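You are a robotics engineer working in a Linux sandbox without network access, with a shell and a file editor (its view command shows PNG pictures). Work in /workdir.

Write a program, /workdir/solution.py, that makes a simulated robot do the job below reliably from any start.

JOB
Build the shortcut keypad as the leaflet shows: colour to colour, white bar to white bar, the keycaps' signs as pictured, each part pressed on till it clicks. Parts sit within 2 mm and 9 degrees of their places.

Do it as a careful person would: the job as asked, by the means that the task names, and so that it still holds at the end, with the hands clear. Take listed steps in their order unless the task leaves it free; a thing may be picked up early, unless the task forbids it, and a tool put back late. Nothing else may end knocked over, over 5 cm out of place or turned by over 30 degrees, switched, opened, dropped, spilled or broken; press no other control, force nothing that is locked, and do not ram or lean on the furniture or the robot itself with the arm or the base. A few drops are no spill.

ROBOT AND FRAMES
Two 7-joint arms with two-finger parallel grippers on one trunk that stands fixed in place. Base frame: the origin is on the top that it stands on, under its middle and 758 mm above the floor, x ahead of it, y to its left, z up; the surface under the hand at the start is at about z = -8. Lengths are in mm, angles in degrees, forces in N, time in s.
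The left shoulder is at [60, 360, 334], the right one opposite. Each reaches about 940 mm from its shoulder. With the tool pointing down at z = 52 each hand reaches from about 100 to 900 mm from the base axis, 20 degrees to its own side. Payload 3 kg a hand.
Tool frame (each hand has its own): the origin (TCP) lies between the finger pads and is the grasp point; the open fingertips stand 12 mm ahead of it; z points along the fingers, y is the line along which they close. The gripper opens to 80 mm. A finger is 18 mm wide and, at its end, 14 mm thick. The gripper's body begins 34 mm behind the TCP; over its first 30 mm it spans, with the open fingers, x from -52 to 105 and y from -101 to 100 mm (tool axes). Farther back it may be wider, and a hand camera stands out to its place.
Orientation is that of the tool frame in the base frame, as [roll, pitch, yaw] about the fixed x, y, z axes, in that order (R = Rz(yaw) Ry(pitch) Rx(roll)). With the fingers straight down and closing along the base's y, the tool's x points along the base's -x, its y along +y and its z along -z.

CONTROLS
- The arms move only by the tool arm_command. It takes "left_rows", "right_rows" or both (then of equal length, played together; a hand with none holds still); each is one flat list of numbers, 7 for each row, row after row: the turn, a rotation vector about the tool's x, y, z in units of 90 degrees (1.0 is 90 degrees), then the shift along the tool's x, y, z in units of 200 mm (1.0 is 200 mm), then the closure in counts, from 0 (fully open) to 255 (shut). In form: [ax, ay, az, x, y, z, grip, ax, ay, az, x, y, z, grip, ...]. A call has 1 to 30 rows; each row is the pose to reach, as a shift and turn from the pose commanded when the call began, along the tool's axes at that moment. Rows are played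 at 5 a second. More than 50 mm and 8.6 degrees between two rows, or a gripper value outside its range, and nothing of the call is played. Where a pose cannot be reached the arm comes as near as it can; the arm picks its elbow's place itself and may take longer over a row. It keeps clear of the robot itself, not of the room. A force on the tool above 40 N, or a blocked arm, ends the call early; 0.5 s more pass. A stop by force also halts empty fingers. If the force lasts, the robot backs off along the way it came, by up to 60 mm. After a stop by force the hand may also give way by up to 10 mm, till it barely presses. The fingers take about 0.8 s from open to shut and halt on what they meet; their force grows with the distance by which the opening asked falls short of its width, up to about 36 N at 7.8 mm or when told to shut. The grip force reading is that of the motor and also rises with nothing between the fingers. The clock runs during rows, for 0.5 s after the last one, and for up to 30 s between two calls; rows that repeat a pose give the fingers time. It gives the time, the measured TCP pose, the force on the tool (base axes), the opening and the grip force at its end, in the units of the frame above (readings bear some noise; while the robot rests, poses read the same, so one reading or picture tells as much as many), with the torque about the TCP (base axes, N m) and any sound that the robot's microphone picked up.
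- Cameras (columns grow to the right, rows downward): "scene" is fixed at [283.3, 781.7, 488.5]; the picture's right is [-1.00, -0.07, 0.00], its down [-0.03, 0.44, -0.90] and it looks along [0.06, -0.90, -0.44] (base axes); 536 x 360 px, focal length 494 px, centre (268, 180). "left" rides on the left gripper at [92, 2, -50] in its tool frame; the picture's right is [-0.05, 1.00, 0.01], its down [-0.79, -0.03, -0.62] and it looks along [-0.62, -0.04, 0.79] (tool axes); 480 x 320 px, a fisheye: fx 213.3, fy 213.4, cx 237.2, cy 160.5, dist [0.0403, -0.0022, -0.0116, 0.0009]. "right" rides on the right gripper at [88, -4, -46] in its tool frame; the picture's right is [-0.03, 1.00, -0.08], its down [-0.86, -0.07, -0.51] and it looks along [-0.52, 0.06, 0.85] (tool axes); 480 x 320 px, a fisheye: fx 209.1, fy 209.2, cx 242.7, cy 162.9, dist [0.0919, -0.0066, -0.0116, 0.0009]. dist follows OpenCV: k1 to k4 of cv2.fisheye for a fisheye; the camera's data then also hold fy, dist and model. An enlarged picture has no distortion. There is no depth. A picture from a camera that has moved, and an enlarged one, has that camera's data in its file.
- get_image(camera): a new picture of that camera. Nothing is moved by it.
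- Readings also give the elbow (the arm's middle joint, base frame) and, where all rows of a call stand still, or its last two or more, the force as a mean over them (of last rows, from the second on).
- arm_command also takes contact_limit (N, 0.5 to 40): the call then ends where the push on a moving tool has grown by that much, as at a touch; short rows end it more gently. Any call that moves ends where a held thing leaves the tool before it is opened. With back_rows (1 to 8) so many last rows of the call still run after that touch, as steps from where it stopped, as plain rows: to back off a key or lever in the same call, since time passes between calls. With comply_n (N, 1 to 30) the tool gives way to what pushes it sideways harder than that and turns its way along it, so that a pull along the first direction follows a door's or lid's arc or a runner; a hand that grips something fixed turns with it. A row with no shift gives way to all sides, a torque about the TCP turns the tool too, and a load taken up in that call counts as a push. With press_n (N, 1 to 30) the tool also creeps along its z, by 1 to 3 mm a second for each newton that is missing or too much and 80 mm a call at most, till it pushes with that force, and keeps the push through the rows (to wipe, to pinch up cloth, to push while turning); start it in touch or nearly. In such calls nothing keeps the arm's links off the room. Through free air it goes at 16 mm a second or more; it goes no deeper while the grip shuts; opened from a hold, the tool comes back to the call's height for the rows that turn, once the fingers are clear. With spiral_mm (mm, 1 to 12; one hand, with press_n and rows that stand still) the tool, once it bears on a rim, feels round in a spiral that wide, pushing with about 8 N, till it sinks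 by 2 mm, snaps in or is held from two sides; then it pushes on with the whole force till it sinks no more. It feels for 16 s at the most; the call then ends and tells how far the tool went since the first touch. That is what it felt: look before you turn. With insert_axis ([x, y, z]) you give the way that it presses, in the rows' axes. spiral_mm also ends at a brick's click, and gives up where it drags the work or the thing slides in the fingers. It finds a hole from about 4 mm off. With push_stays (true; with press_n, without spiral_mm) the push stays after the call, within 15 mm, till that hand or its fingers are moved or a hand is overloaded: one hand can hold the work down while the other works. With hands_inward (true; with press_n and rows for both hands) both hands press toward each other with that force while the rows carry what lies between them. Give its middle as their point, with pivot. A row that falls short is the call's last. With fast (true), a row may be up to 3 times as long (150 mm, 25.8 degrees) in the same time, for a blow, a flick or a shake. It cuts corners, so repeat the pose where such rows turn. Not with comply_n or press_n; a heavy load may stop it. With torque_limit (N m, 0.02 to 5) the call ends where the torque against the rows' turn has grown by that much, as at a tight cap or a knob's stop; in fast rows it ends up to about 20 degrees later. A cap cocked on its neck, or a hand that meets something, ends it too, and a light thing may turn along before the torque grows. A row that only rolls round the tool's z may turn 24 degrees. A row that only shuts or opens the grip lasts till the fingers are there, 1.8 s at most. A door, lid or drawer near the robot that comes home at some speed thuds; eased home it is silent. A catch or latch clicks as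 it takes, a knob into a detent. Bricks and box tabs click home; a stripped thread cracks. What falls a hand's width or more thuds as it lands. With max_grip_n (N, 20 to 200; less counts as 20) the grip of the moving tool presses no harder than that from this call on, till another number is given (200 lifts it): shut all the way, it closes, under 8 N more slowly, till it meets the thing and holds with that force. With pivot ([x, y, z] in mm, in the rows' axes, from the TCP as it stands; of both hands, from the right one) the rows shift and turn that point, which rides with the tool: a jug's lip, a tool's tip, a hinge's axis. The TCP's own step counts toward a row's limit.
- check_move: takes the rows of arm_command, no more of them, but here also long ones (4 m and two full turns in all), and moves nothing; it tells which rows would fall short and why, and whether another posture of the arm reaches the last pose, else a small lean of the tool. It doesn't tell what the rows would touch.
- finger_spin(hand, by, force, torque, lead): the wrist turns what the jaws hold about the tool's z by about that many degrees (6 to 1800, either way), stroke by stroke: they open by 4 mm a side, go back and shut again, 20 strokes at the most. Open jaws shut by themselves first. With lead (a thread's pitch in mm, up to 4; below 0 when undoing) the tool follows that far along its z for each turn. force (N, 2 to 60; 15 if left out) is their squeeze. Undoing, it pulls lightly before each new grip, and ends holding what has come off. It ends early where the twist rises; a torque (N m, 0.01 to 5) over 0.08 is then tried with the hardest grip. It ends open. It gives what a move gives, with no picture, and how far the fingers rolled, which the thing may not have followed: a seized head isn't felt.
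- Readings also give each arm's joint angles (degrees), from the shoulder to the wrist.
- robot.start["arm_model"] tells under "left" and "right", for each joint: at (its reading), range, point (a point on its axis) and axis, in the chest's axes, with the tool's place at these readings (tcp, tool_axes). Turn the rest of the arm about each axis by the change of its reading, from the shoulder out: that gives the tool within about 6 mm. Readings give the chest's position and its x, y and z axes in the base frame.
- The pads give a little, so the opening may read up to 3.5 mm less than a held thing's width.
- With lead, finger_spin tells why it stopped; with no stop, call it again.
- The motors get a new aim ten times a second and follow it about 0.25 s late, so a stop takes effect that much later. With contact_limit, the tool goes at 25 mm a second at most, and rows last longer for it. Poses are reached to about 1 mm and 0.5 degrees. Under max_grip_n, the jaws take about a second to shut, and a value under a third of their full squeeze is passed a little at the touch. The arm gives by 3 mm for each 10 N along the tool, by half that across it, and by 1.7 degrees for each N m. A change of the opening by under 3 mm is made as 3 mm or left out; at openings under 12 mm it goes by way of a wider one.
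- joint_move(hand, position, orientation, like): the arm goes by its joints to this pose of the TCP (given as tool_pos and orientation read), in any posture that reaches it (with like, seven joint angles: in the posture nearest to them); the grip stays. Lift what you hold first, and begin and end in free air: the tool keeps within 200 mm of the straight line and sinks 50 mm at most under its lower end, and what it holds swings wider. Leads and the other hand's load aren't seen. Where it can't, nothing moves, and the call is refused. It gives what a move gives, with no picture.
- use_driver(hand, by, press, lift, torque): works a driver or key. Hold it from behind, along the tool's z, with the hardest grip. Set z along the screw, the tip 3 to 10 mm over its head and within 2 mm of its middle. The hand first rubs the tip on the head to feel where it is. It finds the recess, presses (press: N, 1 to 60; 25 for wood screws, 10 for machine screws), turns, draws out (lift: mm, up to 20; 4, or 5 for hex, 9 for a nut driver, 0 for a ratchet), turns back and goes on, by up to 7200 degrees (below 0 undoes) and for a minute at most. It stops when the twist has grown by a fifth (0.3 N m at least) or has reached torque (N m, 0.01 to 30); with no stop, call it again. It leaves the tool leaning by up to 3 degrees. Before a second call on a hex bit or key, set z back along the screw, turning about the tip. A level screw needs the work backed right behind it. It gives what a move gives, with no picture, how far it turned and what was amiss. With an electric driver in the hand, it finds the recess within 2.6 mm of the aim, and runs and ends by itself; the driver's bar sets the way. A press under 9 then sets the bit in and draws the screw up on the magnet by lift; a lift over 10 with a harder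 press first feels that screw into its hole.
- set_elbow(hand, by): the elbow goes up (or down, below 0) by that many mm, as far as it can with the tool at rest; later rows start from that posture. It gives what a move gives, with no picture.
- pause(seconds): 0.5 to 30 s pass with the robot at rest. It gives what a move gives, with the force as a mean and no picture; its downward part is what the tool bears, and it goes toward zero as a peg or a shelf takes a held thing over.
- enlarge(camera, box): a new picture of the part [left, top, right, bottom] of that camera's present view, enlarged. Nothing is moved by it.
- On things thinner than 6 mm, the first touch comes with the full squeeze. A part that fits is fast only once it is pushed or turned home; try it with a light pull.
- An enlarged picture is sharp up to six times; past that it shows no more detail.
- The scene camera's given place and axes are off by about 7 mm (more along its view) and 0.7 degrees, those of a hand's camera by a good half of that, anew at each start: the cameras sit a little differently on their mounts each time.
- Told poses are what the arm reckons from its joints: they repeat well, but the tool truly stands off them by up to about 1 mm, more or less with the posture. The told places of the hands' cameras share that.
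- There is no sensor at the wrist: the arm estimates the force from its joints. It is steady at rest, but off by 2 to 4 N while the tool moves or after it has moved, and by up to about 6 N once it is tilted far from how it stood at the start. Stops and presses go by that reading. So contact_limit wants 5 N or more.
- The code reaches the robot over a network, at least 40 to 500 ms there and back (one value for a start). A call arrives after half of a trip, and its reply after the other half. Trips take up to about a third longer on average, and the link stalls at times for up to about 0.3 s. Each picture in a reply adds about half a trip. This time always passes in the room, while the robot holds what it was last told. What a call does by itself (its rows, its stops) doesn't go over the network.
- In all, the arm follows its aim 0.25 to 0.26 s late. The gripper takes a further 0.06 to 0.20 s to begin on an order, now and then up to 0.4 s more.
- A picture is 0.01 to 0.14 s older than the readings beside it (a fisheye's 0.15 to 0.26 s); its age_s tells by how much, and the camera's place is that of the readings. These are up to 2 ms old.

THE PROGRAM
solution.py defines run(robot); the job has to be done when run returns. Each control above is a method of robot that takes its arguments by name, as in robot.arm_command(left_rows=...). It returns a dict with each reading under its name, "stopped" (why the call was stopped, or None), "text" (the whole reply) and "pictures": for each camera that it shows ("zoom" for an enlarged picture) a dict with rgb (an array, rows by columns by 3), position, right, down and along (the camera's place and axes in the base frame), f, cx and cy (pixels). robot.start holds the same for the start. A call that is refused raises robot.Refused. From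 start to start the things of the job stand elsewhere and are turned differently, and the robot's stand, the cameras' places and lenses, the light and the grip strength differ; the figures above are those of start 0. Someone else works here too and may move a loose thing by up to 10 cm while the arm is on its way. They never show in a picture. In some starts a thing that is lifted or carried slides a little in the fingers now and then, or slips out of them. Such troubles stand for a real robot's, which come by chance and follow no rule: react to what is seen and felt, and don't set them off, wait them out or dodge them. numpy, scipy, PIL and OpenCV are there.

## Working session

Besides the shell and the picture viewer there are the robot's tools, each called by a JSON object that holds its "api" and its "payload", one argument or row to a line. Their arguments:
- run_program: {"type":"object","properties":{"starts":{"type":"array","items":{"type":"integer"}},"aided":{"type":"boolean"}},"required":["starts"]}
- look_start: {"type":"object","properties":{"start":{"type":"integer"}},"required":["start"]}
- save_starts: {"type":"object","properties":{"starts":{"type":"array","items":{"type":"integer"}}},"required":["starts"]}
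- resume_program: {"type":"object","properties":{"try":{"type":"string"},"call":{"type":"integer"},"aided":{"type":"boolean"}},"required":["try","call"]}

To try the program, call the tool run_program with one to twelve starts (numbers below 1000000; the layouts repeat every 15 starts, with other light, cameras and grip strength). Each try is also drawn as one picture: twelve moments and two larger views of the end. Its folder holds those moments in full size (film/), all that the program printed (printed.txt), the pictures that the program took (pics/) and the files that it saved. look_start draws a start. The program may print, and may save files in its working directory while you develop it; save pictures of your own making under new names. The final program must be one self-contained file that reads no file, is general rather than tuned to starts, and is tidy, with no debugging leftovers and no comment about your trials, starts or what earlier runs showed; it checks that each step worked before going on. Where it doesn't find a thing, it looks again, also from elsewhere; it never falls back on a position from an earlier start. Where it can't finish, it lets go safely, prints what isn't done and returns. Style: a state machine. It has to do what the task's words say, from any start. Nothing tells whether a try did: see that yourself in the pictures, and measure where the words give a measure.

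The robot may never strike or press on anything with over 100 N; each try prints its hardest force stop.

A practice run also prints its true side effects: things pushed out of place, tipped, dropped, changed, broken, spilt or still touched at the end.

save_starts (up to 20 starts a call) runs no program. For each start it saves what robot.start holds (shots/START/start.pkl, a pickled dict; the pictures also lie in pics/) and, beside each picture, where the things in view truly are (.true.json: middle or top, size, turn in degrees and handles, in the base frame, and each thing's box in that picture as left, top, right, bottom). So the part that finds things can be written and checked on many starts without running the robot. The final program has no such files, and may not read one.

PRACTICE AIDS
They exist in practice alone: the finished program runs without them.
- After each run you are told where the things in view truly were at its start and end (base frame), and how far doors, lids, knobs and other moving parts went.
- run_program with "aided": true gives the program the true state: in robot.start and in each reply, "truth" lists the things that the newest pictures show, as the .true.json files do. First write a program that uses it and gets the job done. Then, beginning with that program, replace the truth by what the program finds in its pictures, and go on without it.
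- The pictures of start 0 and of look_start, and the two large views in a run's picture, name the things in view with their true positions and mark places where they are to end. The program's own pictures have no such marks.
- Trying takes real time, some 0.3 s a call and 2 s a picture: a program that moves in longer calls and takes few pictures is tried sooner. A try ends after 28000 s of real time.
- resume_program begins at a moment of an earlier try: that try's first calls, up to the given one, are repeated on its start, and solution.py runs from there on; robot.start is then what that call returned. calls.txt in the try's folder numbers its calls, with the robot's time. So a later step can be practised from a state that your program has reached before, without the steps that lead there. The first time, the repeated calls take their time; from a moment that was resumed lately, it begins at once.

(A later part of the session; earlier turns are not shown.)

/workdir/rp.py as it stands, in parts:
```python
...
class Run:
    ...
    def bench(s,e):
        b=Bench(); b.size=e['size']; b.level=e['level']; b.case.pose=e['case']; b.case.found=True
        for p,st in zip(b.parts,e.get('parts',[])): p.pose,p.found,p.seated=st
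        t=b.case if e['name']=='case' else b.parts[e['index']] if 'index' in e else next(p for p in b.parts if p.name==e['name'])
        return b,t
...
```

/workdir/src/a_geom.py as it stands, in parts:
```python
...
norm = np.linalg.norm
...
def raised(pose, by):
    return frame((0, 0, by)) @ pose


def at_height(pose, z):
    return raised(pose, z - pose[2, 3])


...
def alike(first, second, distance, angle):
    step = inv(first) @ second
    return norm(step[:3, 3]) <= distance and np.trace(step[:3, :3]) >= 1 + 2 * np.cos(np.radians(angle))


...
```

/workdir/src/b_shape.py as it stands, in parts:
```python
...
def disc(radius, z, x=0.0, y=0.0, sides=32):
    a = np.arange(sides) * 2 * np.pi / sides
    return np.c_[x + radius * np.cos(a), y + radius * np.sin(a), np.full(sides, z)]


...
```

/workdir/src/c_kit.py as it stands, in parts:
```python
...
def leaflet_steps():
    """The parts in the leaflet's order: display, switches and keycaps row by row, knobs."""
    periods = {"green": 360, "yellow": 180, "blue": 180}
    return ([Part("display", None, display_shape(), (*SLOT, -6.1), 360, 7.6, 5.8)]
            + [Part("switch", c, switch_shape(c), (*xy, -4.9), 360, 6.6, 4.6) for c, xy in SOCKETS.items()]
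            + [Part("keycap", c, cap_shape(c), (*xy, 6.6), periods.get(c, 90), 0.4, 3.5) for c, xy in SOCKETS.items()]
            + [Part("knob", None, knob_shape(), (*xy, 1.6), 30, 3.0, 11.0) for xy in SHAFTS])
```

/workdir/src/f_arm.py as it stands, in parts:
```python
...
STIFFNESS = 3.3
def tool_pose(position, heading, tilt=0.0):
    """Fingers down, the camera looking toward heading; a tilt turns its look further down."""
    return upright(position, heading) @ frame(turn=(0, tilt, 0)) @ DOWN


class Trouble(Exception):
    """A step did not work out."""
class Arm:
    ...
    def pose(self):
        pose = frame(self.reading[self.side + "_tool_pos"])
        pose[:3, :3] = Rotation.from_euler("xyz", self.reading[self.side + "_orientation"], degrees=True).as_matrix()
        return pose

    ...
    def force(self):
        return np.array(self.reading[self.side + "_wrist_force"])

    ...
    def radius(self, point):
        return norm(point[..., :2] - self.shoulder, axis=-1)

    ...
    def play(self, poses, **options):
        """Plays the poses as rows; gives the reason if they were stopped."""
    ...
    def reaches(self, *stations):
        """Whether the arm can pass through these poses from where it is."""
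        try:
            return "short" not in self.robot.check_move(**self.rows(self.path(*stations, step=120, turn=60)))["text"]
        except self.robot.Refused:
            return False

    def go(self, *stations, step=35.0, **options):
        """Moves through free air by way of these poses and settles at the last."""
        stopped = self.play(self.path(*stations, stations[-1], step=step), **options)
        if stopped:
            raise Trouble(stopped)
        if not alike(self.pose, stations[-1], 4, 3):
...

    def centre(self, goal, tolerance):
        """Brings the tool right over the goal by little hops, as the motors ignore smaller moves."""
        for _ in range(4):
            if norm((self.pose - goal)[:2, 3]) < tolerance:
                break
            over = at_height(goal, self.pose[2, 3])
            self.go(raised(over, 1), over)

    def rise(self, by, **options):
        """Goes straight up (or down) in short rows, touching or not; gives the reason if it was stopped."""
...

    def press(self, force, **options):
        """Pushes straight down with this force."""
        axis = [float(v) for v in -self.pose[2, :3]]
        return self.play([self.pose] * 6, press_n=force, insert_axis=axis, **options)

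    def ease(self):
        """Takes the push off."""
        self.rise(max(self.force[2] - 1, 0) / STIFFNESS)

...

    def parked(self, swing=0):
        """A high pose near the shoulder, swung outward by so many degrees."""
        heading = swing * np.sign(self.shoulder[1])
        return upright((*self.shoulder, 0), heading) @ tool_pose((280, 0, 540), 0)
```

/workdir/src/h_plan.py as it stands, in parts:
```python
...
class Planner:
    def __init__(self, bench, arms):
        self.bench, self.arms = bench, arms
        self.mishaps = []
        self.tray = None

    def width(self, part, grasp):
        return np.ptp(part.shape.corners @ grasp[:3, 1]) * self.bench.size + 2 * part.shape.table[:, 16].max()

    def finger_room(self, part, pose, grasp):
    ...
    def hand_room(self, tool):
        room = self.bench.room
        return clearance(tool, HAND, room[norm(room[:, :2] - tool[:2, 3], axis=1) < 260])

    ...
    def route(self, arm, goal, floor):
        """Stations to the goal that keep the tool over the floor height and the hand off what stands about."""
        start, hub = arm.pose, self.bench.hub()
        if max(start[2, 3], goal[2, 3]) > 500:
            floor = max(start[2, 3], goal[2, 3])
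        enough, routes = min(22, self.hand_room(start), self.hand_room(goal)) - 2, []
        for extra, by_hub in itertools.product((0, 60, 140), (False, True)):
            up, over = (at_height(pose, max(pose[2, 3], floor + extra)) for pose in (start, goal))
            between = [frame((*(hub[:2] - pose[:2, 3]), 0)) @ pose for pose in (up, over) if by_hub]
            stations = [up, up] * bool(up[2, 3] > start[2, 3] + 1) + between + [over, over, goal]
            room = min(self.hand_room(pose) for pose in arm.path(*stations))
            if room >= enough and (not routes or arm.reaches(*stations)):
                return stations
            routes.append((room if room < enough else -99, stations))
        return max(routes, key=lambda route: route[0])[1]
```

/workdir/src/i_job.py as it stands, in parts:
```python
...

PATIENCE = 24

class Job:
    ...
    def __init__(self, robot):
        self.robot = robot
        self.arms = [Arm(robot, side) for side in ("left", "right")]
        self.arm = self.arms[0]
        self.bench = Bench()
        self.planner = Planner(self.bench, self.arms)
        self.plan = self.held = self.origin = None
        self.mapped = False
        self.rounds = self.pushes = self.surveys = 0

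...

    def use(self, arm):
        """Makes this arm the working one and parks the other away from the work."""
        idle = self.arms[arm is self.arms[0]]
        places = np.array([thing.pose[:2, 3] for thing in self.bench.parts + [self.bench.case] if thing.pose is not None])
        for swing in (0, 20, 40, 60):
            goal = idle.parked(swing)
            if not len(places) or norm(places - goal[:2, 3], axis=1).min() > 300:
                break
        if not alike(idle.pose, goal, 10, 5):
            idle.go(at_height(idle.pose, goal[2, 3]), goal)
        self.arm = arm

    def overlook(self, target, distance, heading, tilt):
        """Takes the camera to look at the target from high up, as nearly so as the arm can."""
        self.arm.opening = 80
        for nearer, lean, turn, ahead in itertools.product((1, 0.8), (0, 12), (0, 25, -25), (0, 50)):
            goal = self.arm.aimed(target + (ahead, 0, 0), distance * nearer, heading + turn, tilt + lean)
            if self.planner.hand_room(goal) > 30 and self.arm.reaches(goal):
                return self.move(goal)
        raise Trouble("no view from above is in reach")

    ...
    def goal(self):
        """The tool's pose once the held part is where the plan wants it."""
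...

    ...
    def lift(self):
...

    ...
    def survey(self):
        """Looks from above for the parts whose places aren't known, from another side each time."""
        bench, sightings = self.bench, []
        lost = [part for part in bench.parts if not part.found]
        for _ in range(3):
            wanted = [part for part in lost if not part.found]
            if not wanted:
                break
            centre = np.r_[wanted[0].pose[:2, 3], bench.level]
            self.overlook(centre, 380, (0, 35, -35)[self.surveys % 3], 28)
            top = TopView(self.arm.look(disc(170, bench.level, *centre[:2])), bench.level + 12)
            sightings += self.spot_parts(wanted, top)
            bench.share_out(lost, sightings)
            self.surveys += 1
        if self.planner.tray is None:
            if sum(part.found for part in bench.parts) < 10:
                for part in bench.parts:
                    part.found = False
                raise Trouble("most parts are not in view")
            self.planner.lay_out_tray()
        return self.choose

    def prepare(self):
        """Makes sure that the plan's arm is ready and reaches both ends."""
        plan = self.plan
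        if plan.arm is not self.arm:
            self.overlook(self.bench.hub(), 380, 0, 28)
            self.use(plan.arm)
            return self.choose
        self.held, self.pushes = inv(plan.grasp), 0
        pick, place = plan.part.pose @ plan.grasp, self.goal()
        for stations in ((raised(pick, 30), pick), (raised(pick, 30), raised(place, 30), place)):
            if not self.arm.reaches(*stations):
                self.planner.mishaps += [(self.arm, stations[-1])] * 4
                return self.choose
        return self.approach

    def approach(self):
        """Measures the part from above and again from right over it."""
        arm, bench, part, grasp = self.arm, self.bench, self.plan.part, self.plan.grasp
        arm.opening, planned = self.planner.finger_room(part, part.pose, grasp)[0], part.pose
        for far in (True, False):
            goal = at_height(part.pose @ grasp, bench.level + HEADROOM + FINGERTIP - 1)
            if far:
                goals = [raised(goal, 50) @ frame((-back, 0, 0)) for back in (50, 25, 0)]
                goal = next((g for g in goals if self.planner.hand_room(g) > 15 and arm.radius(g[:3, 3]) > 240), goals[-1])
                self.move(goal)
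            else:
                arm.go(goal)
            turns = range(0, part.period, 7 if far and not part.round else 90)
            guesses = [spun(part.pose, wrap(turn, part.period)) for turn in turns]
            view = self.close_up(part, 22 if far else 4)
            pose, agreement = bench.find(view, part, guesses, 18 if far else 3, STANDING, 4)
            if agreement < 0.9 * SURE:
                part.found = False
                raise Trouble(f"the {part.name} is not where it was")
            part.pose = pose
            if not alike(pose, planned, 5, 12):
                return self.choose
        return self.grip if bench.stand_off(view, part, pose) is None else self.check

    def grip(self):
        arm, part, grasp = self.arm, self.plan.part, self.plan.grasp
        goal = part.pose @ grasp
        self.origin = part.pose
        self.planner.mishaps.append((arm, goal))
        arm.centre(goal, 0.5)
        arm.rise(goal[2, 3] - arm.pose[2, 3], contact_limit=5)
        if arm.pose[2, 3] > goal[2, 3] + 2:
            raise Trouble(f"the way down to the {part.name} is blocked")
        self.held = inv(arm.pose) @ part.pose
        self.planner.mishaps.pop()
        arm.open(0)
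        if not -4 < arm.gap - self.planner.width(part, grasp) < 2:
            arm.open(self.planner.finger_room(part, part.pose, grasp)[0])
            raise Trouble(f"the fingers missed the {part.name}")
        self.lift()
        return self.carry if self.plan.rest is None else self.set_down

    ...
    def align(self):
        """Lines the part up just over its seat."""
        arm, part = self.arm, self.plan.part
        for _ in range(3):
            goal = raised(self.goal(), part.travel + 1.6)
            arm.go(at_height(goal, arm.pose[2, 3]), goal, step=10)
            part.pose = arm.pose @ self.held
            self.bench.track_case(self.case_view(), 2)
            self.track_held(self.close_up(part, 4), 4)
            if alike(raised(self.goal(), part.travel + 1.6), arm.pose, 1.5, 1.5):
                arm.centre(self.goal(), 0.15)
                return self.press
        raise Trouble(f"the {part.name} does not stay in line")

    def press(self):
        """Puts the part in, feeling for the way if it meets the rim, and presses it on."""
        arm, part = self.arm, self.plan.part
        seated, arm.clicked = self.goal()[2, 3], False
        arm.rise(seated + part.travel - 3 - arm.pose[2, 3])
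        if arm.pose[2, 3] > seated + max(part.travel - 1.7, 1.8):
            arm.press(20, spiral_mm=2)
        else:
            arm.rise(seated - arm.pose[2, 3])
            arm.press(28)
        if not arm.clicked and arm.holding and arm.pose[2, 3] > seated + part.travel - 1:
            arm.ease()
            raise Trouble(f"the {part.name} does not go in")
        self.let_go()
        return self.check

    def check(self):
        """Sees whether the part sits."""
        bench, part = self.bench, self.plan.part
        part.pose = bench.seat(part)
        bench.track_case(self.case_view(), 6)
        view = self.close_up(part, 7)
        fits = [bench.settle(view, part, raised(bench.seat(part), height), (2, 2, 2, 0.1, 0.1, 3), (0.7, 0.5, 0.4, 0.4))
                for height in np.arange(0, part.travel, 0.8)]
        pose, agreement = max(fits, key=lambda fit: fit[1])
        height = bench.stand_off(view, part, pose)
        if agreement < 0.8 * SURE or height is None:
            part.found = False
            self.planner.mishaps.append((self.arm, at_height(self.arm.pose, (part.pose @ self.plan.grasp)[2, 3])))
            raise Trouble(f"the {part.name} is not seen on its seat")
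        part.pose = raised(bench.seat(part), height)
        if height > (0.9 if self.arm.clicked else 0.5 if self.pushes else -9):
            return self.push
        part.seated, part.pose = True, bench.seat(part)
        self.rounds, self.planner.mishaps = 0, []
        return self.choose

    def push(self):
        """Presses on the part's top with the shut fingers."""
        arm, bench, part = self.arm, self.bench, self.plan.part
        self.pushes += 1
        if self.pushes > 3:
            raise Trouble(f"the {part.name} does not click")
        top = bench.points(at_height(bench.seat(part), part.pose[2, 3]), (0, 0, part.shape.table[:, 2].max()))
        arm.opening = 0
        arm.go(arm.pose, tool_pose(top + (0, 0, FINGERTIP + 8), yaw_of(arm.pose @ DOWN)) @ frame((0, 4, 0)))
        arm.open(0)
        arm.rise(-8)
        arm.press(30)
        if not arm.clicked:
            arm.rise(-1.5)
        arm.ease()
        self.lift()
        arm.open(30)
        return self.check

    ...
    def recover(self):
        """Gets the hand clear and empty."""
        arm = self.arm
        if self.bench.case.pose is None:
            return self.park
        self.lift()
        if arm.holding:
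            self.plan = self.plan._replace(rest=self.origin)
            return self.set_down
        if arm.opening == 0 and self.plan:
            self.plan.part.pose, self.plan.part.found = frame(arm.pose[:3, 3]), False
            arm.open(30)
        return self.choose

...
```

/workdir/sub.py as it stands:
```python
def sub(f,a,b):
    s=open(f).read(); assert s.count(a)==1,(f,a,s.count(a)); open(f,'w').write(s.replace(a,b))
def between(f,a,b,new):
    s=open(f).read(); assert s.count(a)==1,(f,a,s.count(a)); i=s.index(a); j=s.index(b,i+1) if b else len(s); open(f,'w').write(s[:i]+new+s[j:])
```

{"api": "run_program", "payload": {
  "starts": [15],
  "aided": true
}}

```text
start 15: the program ran to its end; ended at 139 s after 178 calls; force stops 0; side effects: none; picture: runs/019_start15/film.png
truly, at the start (base frame, mm): keypad case middle [241.0, 143.0, 8.0], turned -107.0 degrees; red key switch middle [150.0, -74.0, 23.0], turned -109.0 degrees; red keycap middle [281.0, -14.0, 21.0], turned -119.0 degrees; green key switch middle [193.0, -131.0, 23.0], turned 162.0 degrees; green keycap middle [155.0, -26.0, 21.0], turned -110.0 degrees; yellow key switch middle [260.0, -55.0, 23.0], turned 73.0 degrees; yellow keycap middle [202.0, -90.0, 21.0], turned -6.0 degrees; blue key switch middle [132.0, -131.0, 23.0], turned 36.0 degrees; blue keycap middle [236.0, -111.0, 21.0], turned -83.0 degrees; orange key switch middle [168.0, 9.0, 23.0], turned 7.0 degrees; orange keycap middle [206.0, -48.0, 21.0], turned -53.0 degrees; purple key switch middle [223.0, -13.0, 23.0], turned 19.0 degrees; purple keycap middle [251.0, -152.0, 21.0], turned -170.0 degrees; volume knob middle [132.0, -166.0, 23.0], turned 83.0 degrees; volume knob middle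 [176.0, -199.0, 23.0], turned -13.0 degrees; display middle [242.0, -206.0, 22.0], turned 84.0 degrees
truly, at the end (base frame, mm): keypad case middle [241.0, 143.0, 8.0], turned -107.0 degrees; red key switch middle [150.0, -74.0, 23.0], turned -109.0 degrees; red keycap middle [281.0, -14.0, 21.0], turned -119.0 degrees; green key switch middle [193.0, -131.0, 23.0], turned 162.0 degrees; green keycap middle [155.0, -26.0, 21.0], turned -110.0 degrees; yellow key switch middle [260.0, -55.0, 23.0], turned 73.0 degrees; yellow keycap middle [202.0, -90.0, 21.0], turned -6.0 degrees; blue key switch middle [132.0, -131.0, 23.0], turned 36.0 degrees; blue keycap middle [236.0, -111.0, 21.0], turned -83.0 degrees; orange key switch middle [168.0, 9.0, 23.0], turned 7.0 degrees; orange keycap middle [206.0, -48.0, 21.0], turned -53.0 degrees; purple key switch middle [223.0, -13.0, 23.0], turned 19.0 degrees; purple keycap middle [251.0, -152.0, 21.0], turned -170.0 degrees; volume knob middle [132.0, -166.0, 23.0], turned 83.0 degrees; volume knob middle [176.0, -199.0, 23.0], turned -13.0 degrees; display middle [242.0, -206.0, 22.0], turned 84.0 degrees
[-0.7, -49.4, 0.2, 100.7, 0.2, 128.7, -0.5] [-126.0, -357.1, 601.9]
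30 150 -180:999shou -135:ok -90:105body -45:ok 0:ok 45:ok 90:ok 
30 80 -180:60body -135:45body -90:45body -45:120body 0:60body 45:120body 90:999body 
30 0 -180:999body -135:90body -90:135body -45:90body 0:135body 45:120body 90:999body 
30 -80 -180:999body -135:120body -90:45body -45:120body 0:75body 45:135body 90:999body 
30 -150 -180:ok -135:ok -90:ok -45:ok 0:60body 45:90body 90:999body 
30 -200 -180:165body -135:105arm -90:90arm -45:195body 0:165body 45:210body 90:999body 
30 -250 -180:195body -135:180body -90:210body -45:240body 0:210body 45:240body 90:999body 
30 -320 -180:210body -135:210body -90:270body -45:240body 0:270body 45:240body 90:999body 
300 150 -180:999body -135:ok -90:ok -45:ok 0:ok 45:ok 90:90shou 
300 80 -180:999body -135:ok -90:ok -45:45body 0:ok 45:45body 90:999body 
300 0 -180:ok -135:ok -90:75body -45:ok 0:75body 45:60body 90:999body 
300 -80 -180:ok -135:45body -90:ok -45:45body 0:ok 45:90body 90:999body 
300 -150 -180:135arm -135:60body -90:ok -45:165arm 0:135arm 45:180arm 90:999body 
300 -200 -180:999body -135:150arm -90:195arm -45:210arm 0:180arm 45:210arm 90:999body 
300 -250 -180:999body -135:180arm -90:225arm -45:210arm 0:225arm 45:210arm 90:999body 
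300 -320 -180:999shou -135:210arm -90:225arm -45:210arm 0:240arm 45:210arm 90:999body 
hop1 x 0.2,-0.1,0.3| 0.2,-0.1,0.3| 0.2,-0.1,0.3| 1.0,0.3,0.4| 1.0,0.3,0.4| 0.1,-0.1,0.1| 0.2,-0.2,0.0| 0.4,-0.2,0.6| 0.4,-0.2,0.6|
hop2 x 0.1,0.2,0.3| 0.1,0.1,0.1| 0.2,0.0,0.2| 0.4,-0.1,0.4| 0.5,-0.2,0.2| 0.0,0.3,0.4| 0.1,0.2,0.3| 0.2,0.1,0.4| 0.3,0.1,0.0|
side 0.3,0.1,0.0| 0.5,0.1,-0.1| 0.6,0.4,-0.2| 0.8,0.4,-0.3| 0.9,0.4,-0.4| 0.3,0.4,0.1| 0.4,0.4,0.0| 0.5,0.4,-0.1| 0.6,0.4,-0.2|
turn -0.2,-0.2,-0.1| 0.4,0.3,-0.4| 0.4,0.2,0.4| 0.4,0.1,0.3| 0.3,0.1,0.2| 0.2,0.0,0.1| 0.2,0.0,0.1| 0.2,-0.1,0.0| 0.1,-0.1,-0.1|
```

View /workdir/v/a.jpg

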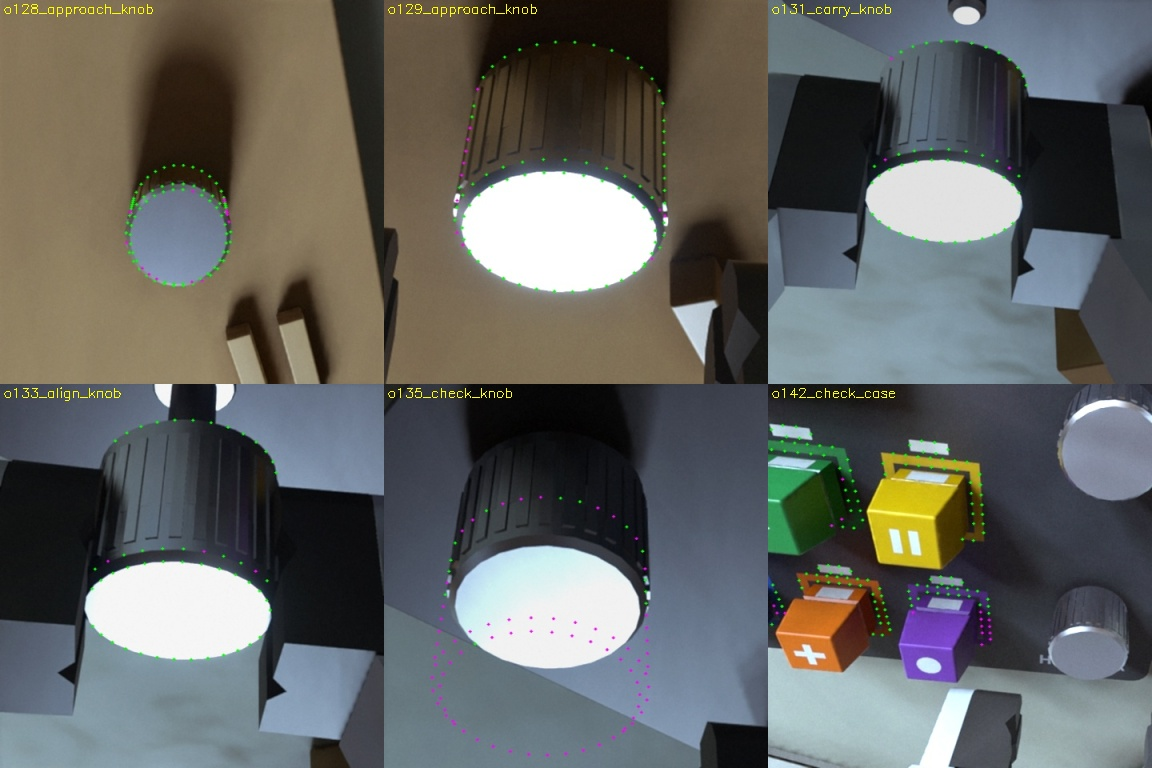

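View /workdir/runs/018_start17/film.png

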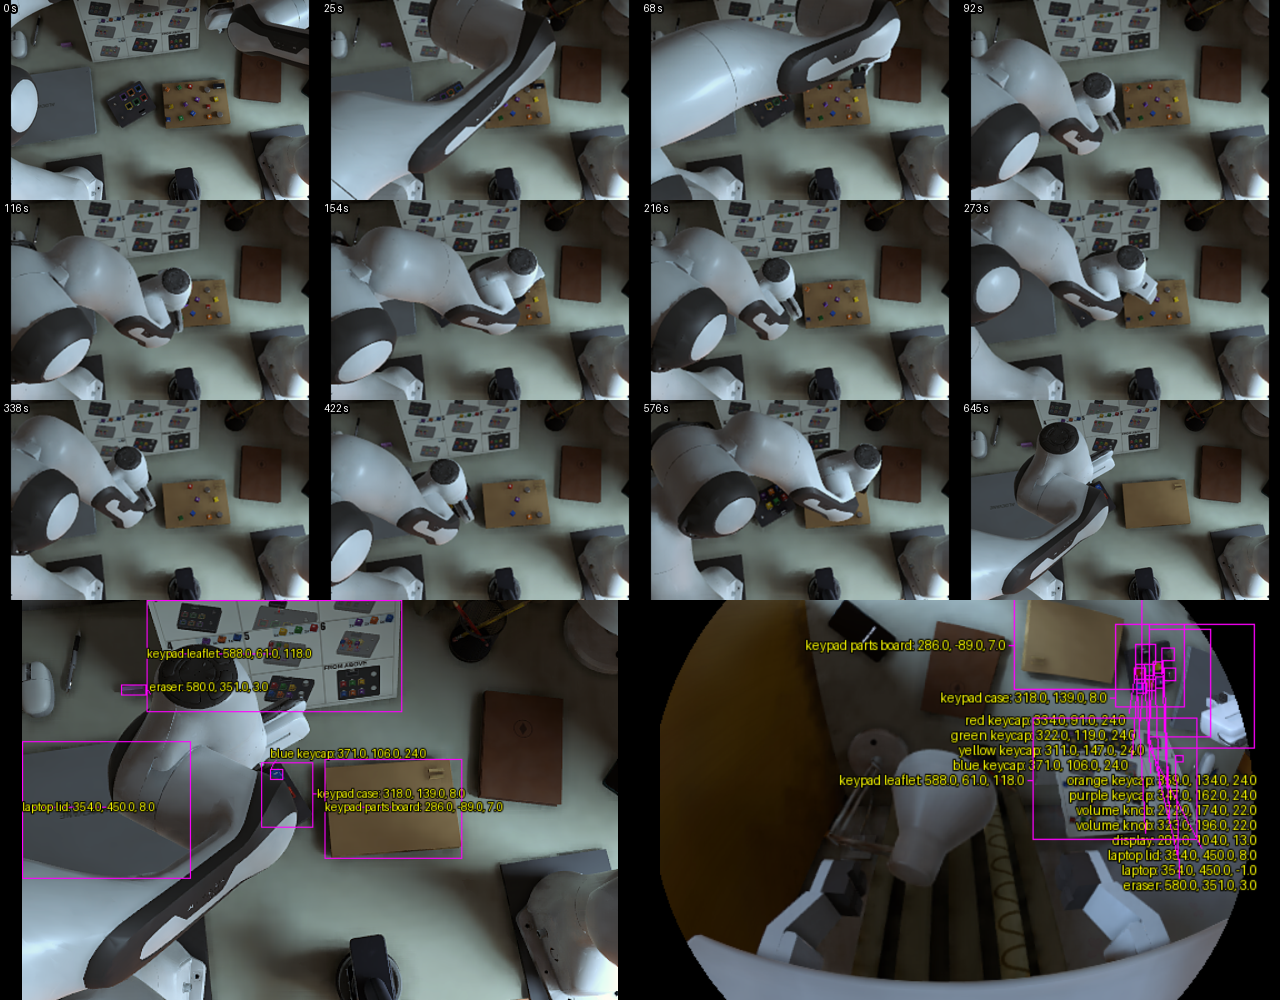

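```bash
cd /workdir && python - <<'EOF'
from sub import *
sub('src/f_arm.py','''        for _ in range(4):
            if norm((self.pose''','''        for _ in range(3):
            if norm((self.pose''')
sub('src/f_arm.py','raised(over, 1)','raised(over, 2)')
sub('src/i_job.py','arm.centre(self.goal(), 0.15)','arm.centre(self.goal(), 0.25)')
sub('src/i_job.py','arm.centre(goal, 0.5)','arm.centre(goal, 0.6)')
between('src/f_arm.py','    def press(self','    def ease(','''    def feel(self):
        """Feels round for the way in, and pushes in lightly."""
        self.play([self.pose] * 6, press_n=12, spiral_mm=2, insert_axis=[float(v) for v in -self.pose[2, :3]])

    def press(self, force, lowest):
        """Pushes straight down, harder by steps, till something clicks or this force or height is reached."""
        for _ in range(7):
            missing = force - self.force[2]
            if self.clicked or missing < 2 or self.pose[2, 3] < lowest or self.rise(-np.clip(missing, 4, 7) / STIFFNESS):
                break

''')
between('src/f_arm.py','    def parked(self',None,'''    def parked(self):
        """A pose high over the shoulder, out of the other arm's way."""
        return tool_pose((self.shoulder[0] + 150, self.shoulder[1], 700), 0)
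''')
between('src/i_job.py','    def use(self','    def overlook(','''    def use(self, arm):
        """Makes this arm the working one and parks the other."""
        idle = self.arms[arm is self.arms[0]]
        if not alike(idle.pose, idle.parked(), 10, 5):
            idle.go(at_height(idle.pose, 520), idle.parked())
        self.arm = arm

''')
sub('src/i_job.py','''            arm.press(20, spiral_mm=2)
        else:
            arm.rise(seated - arm.pose[2, 3])
            arm.press(22)
        if not arm.clicked and arm.holding and arm.pose[2, 3] > seated + part.travel - 1:
            arm.ease()
            raise Trouble(f"the {part.name} does not go in")
''','''            arm.feel()
        else:
            arm.rise(seated - 1.5 - arm.pose[2, 3])
        if not arm.clicked and arm.holding and arm.pose[2, 3] > seated + part.travel - 1:
            arm.ease()
            raise Trouble(f"the {part.name} does not go in")
        arm.press(30, seated - 1.2)
''')
sub('src/i_job.py','''        arm.rise(-8)
        arm.press(30)
        if not arm.clicked:
            arm.rise(-1.5)
''','''        arm.clicked = False
        arm.rise(-10)
        arm.press(34, arm.pose[2, 3] - part.travel)
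''')
sub('src/c_kit.py','(*xy, 1.6), 30, 3.0, 11.0)','(*xy, 2.45), 30, 3.0, 10.3)')
sub('src/i_job.py','PATIENCE = 24','PATIENCE = 40')
sub('src/i_job.py','''        self.planner.mishaps.append((arm, goal))
''','')
sub('src/i_job.py','''        self.planner.mishaps.pop()
''','')
sub('src/i_job.py','''            self.planner.mishaps.append((self.arm, at_height(self.arm.pose, (part.pose @ self.plan.grasp)[2, 3])))
''','')
sub('src/i_job.py','''                self.planner.mishaps += [(self.arm, stations[-1])] * 4
                return self.choose
''','''                self.planner.mishaps += [(self.arm, stations[-1])] * 4
                return self.choose
        self.attempt = [(self.arm, pick)]
''')
sub('src/i_job.py','''        self.mapped = False
''','''        self.attempt = []
        self.mapped = False
''')
sub('src/i_job.py','''            return self.park
        self.lift()
''','''            return self.park
        self.planner.mishaps, self.attempt = self.planner.mishaps + self.attempt, []
        self.lift()
''')
sub('src/i_job.py','''self.planner.hand_room(g) > 15 and arm.radius(g[:3, 3]) > 240), goals[-1])''','''self.planner.hand_room(g) > 15 and arm.reaches(g)), goals[-1])''')
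sub('src/h_plan.py','''        room = self.bench.room
''','''        room = np.vstack([self.bench.room, self.body])
''')
sub('src/h_plan.py','''        self.tray = None

''','''        self.tray = None
        self.body = np.vstack([disc(85, z, *arm.shoulder, 20) for arm in arms for z in range(40, 400, 40)]
                              + [disc(50, z, 10, 0, 12) for z in (40, 80)])

''')
sub('src/h_plan.py','if room >= enough and (not routes or arm.reaches(*stations)):','if room >= enough and arm.reaches(*stations):')
sub('src/h_plan.py','''        if max(start[2, 3], goal[2, 3]) > 500:
            floor = max(start[2, 3], goal[2, 3])
''','''        if start[2, 3] > 500:
            floor = 450
''')
EOF
grep -n "CENTRE" dev.py | head -2; echo 'PATIENCE=16' > x1.py; ./mk.sh x1.py
```

```text
48:    n=_G['call']; e0=(self.pose-goal)[:2,3]; old(self,goal,tol); _p('   CENTRE',tol,goal[:3,3],'calls',_G['call']-n,'first',e0,'left',(self.pose-goal)[:2,3])
1519 solution.py
Traceback (most recent call last):
  File "<stdin>", line 32, in <module>
  File "/workdir/sub.py", line 2, in sub
    s=open(f).read(); assert s.count(a)==1,(f,a,s.count(a)); open(f,'w').write(s.replace(a,b))
                             ^^^^^^^^^^^^^
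AssertionError: ('src/i_job.py', '            arm.press(20, spiral_mm=2)\n        else:\n            arm.rise(seated - arm.pose[2, 3])\n            arm.press(22)\n        if not arm.clicked and arm.holding and arm.pose[2, 3] > seated + part.travel - 1:\n            arm.ease()\n            raise Trouble(f"the {part.name} does not go in")\n', 0)
```

{"api": "run_program", "payload": {
  "starts": [15,16,18,19]
}}

```text
start 15: the program ran to its end; ended at 96 s after 74 calls; force stops 0; side effects: none; picture: runs/020_start15/film.png
truly, at the start (base frame, mm): keypad case middle [241.0, 143.0, 8.0], turned -107.0 degrees; red key switch middle [150.0, -74.0, 23.0], turned -109.0 degrees; red keycap middle [281.0, -14.0, 21.0], turned -119.0 degrees; green key switch middle [193.0, -131.0, 23.0], turned 162.0 degrees; green keycap middle [155.0, -26.0, 21.0], turned -110.0 degrees; yellow key switch middle [260.0, -55.0, 23.0], turned 73.0 degrees; yellow keycap middle [202.0, -90.0, 21.0], turned -6.0 degrees; blue key switch middle [132.0, -131.0, 23.0], turned 36.0 degrees; blue keycap middle [236.0, -111.0, 21.0], turned -83.0 degrees; orange key switch middle [168.0, 9.0, 23.0], turned 7.0 degrees; orange keycap middle [206.0, -48.0, 21.0], turned -53.0 degrees; purple key switch middle [223.0, -13.0, 23.0], turned 19.0 degrees; purple keycap middle [251.0, -152.0, 21.0], turned -170.0 degrees; volume knob middle [132.0, -166.0, 23.0], turned 83.0 degrees; volume knob middle [176.0, -199.0, 23.0], turned -13.0 degrees; display middle [242.0, -206.0, 22.0], turned 84.0 degrees
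truly, at the end (base frame, mm): keypad case middle [241.0, 143.0, 8.0], turned -107.0 degrees; red key switch middle [150.0, -74.0, 23.0], turned -109.0 degrees; red keycap middle [281.0, -14.0, 21.0], turned -119.0 degrees; green key switch middle [193.0, -131.0, 23.0], turned 162.0 degrees; green keycap middle [155.0, -26.0, 21.0], turned -110.0 degrees; yellow key switch middle [260.0, -55.0, 23.0], turned 73.0 degrees; yellow keycap middle [202.0, -90.0, 21.0], turned -6.0 degrees; blue key switch middle [132.0, -131.0, 23.0], turned 36.0 degrees; blue keycap middle [236.0, -111.0, 21.0], turned -83.0 degrees; orange key switch middle [168.0, 9.0, 23.0], turned 7.0 degrees; orange keycap middle [206.0, -48.0, 21.0], turned -53.0 degrees; purple key switch middle [223.0, -13.0, 23.0], turned 19.0 degrees; purple keycap middle [251.0, -152.0, 21.0], turned -170.0 degrees; volume knob middle [132.0, -166.0, 23.0], turned 83.0 degrees; volume knob middle [176.0, -199.0, 23.0], turned -13.0 degrees; display middle [242.0, -206.0, 22.0], turned 84.0 degrees
[55] Setback in approach: the arm fell short of its pose
[59] Setback in approach: the arm fell short of its pose
[63] Setback in approach: the arm fell short of its pose
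[67] Setback in approach: the arm fell short of its pose
[71] Setback in approach: the arm fell short of its pose
[74] Not fitted: display, yellow switch, green switch, red switch, purple switch, orange switch, blue switch, yellow keycap, green keycap, red keycap, purple keycap, orange keycap, blue keycap, knob, knob
['calibrate', 'survey'] pics 23 real 83

start 16: the program crashed; ended at 94 s after 84 calls; force stops 0; side effects: kp display is still touched; picture: runs/020_start16/film.png
truly, at the start (base frame, mm): keypad case middle [321.0, -156.0, 6.0], turned 20.0 degrees; red key switch middle [341.0, -360.0, 21.0], turned 16.0 degrees; red keycap middle [396.0, -362.0, 19.0], turned -97.0 degrees; green key switch middle [354.0, -411.0, 21.0], turned -8.0 degrees; green keycap middle [343.0, -321.0, 19.0], turned 154.0 degrees; yellow key switch middle [385.0, -315.0, 21.0], turned 143.0 degrees; yellow keycap middle [332.0, -452.0, 19.0], turned 9.0 degrees; blue key switch middle [415.0, -388.0, 21.0], turned 40.0 degrees; blue keycap middle [432.0, -417.0, 19.0], turned 1.0 degrees; orange key switch middle [382.0, -431.0, 21.0], turned 39.0 degrees; orange keycap middle [289.0, -376.0, 19.0], turned -13.0 degrees; purple key switch middle [285.0, -345.0, 21.0], turned 8.0 degrees; purple keycap middle [319.0, -399.0, 19.0], turned -16.0 degrees; volume knob middle [316.0, -510.0, 21.0], turned 77.0 degrees; volume knob middle [394.0, -488.0, 21.0], turned 37.0 degrees; display middle [432.0, -472.0, 21.0], turned 107.0 degrees
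truly, at the end (base frame, mm): keypad case middle [321.0, -156.0, 6.0], turned 20.0 degrees; red key switch middle [341.0, -360.0, 21.0], turned 16.0 degrees; red keycap middle [396.0, -362.0, 19.0], turned -97.0 degrees; green key switch middle [354.0, -411.0, 21.0], turned -8.0 degrees; green keycap middle [343.0, -321.0, 19.0], turned 154.0 degrees; yellow key switch middle [385.0, -315.0, 21.0], turned 143.0 degrees; yellow keycap middle [332.0, -452.0, 19.0], turned 9.0 degrees; blue key switch middle [415.0, -388.0, 21.0], turned 40.0 degrees; blue keycap middle [432.0, -417.0, 19.0], turned 1.0 degrees; orange key switch middle [382.0, -431.0, 21.0], turned 39.0 degrees; orange keycap middle [289.0, -376.0, 19.0], turned -13.0 degrees; purple key switch middle [285.0, -345.0, 21.0], turned 8.0 degrees; purple keycap middle [319.0, -399.0, 19.0], turned -16.0 degrees; volume knob middle [316.0, -510.0, 21.0], turned 77.0 degrees; volume knob middle [394.0, -488.0, 21.0], turned 37.0 degrees; display middle [286.0, -123.0, 13.0], turned 20.0 degrees
[49] Setback in survey: the arm fell short of its pose
['calibrate', 'survey', 'survey'] pics 31 real 82
Traceback (most recent call last):
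  File "solution.py", line 1516, in run
    try: Job(_Spy(robot)).run()
         ~~~~~~~~~~~~~~~~~~~~^^
  File "solution.py", line 1050, in run
    state = state()
  File "solution.py", line 1457, in new
    def new(self,*a,**k): return f(old,self,*a,**k)
                                 ~^^^^^^^^^^^^^^^^^
  File "solution.py", line 1498, in _
    r=old(self)
  File "solution.py", line 1355, in press
    arm.press(28)
    ~~~~~~~~~^^^^
TypeError: Arm.press() missing 1 required positional argument: 'lowest'

start 18: the program ran to its end; ended at 100 s after 95 calls; force stops 0; side effects: none; picture: runs/020_start18/film.png
truly, at the start (base frame, mm): keypad case middle [260.0, -185.0, 9.0], turned 100.0 degrees; red key switch middle [308.0, -315.0, 24.0], turned 5.0 degrees; red keycap middle [418.0, -397.0, 22.0], turned -143.0 degrees; green key switch middle [371.0, -310.0, 24.0], turned 130.0 degrees; green keycap middle [451.0, -412.0, 22.0], turned -77.0 degrees; yellow key switch middle [335.0, -412.0, 24.0], turned -157.0 degrees; yellow keycap middle [430.0, -291.0, 22.0], turned 135.0 degrees; blue key switch middle [325.0, -371.0, 24.0], turned -46.0 degrees; blue keycap middle [386.0, -432.0, 22.0], turned 132.0 degrees; orange key switch middle [332.0, -442.0, 24.0], turned 86.0 degrees; orange keycap middle [370.0, -344.0, 22.0], turned 88.0 degrees; purple key switch middle [434.0, -343.0, 24.0], turned -159.0 degrees; purple keycap middle [379.0, -376.0, 22.0], turned 100.0 degrees; volume knob middle [339.0, -476.0, 24.0], turned -39.0 degrees; volume knob middle [405.0, -480.0, 24.0], turned -166.0 degrees; display middle [447.0, -469.0, 23.0], turned 100.0 degrees
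truly, at the end (base frame, mm): keypad case middle [260.0, -185.0, 9.0], turned 100.0 degrees; red key switch middle [308.0, -315.0, 24.0], turned 5.0 degrees; red keycap middle [418.0, -397.0, 22.0], turned -143.0 degrees; green key switch middle [371.0, -310.0, 24.0], turned 130.0 degrees; green keycap middle [451.0, -412.0, 22.0], turned -77.0 degrees; yellow key switch middle [335.0, -412.0, 24.0], turned -157.0 degrees; yellow keycap middle [430.0, -291.0, 22.0], turned 135.0 degrees; blue key switch middle [325.0, -371.0, 24.0], turned -46.0 degrees; blue keycap middle [386.0, -432.0, 22.0], turned 132.0 degrees; orange key switch middle [332.0, -442.0, 24.0], turned 86.0 degrees; orange keycap middle [370.0, -344.0, 22.0], turned 88.0 degrees; purple key switch middle [434.0, -343.0, 24.0], turned -159.0 degrees; purple keycap middle [379.0, -376.0, 22.0], turned 100.0 degrees; volume knob middle [339.0, -476.0, 24.0], turned -39.0 degrees; volume knob middle [405.0, -480.0, 24.0], turned -166.0 degrees; display middle [447.0, -469.0, 23.0], turned 100.0 degrees
[40] Setback in calibrate: the arm fell short of its pose
[46] Setback in calibrate: the arm fell short of its pose
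[53] Setback in calibrate: the arm fell short of its pose
[72] Setback in calibrate: the arm fell short of its pose
[78] Setback in calibrate: the arm fell short of its pose
[85] Setback in calibrate: the arm fell short of its pose
[92] Setback in calibrate: the arm fell short of its pose
[95] Not fitted: display, yellow switch, green switch, red switch, purple switch, orange switch, blue switch, yellow keycap, green keycap, red keycap, purple keycap, orange keycap, blue keycap, knob, knob
['calibrate', 'calibrate', 'calibrate', 'calibrate', 'calibrate', 'calibrate', 'calibrate'] pics 20 real 76

start 19: the program ran to its end; ended at 122 s after 130 calls; force stops 0; side effects: none; picture: runs/020_start19/film.png
truly, at the start (base frame, mm): keypad case middle [246.0, 77.0, 16.0], turned -30.0 degrees; red key switch middle [337.0, -120.0, 30.0], turned 121.0 degrees; red keycap middle [229.0, -126.0, 28.0], turned -67.0 degrees; green key switch middle [242.0, -164.0, 30.0], turned -176.0 degrees; green keycap middle [241.0, -203.0, 28.0], turned -124.0 degrees; yellow key switch middle [279.0, -119.0, 30.0], turned -158.0 degrees; yellow keycap middle [322.0, -154.0, 28.0], turned 65.0 degrees; blue key switch middle [322.0, -210.0, 30.0], turned -85.0 degrees; blue keycap middle [269.0, -72.0, 28.0], turned 61.0 degrees; orange key switch middle [336.0, -86.0, 30.0], turned 22.0 degrees; orange keycap middle [273.0, -157.0, 28.0], turned -115.0 degrees; purple key switch middle [274.0, -213.0, 30.0], turned 179.0 degrees; purple keycap middle [226.0, -74.0, 28.0], turned -91.0 degrees; volume knob middle [217.0, -259.0, 31.0], turned 32.0 degrees; volume knob middle [301.0, -244.0, 31.0], turned 48.0 degrees; display middle [346.0, -249.0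, 30.0], turned 92.0 degrees
truly, at the end (base frame, mm): keypad case middle [246.0, 77.0, 16.0], turned -30.0 degrees; red key switch middle [337.0, -120.0, 30.0], turned 121.0 degrees; red keycap middle [229.0, -126.0, 28.0], turned -67.0 degrees; green key switch middle [242.0, -164.0, 30.0], turned -176.0 degrees; green keycap middle [241.0, -203.0, 28.0], turned -124.0 degrees; yellow key switch middle [279.0, -119.0, 30.0], turned -158.0 degrees; yellow keycap middle [322.0, -154.0, 28.0], turned 65.0 degrees; blue key switch middle [322.0, -210.0, 30.0], turned -85.0 degrees; blue keycap middle [269.0, -72.0, 28.0], turned 61.0 degrees; orange key switch middle [336.0, -86.0, 30.0], turned 22.0 degrees; orange keycap middle [273.0, -157.0, 28.0], turned -115.0 degrees; purple key switch middle [274.0, -213.0, 30.0], turned 179.0 degrees; purple keycap middle [226.0, -74.0, 28.0], turned -91.0 degrees; volume knob middle [217.0, -259.0, 31.0], turned 32.0 degrees; volume knob middle [301.0, -244.0, 31.0], turned 48.0 degrees; display middle [352.0, -249.0, 30.0], turned 89.0 degrees
[61] Setback in carry: the case is not where it was
[75] Setback in approach: the display is not where it was
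[100] Setback in approach: the display is not where it was
[115] Setback in approach: the display is not where it was
[130] Not fitted: display, yellow switch, green switch, red switch, purple switch, orange switch, blue switch, yellow keycap, green keycap, red keycap, purple keycap, orange keycap, blue keycap, knob, knob
['calibrate', 'survey', 'set_down:display', 'find_case', 'survey', 'survey', 'survey'] pics 65 real 128
```

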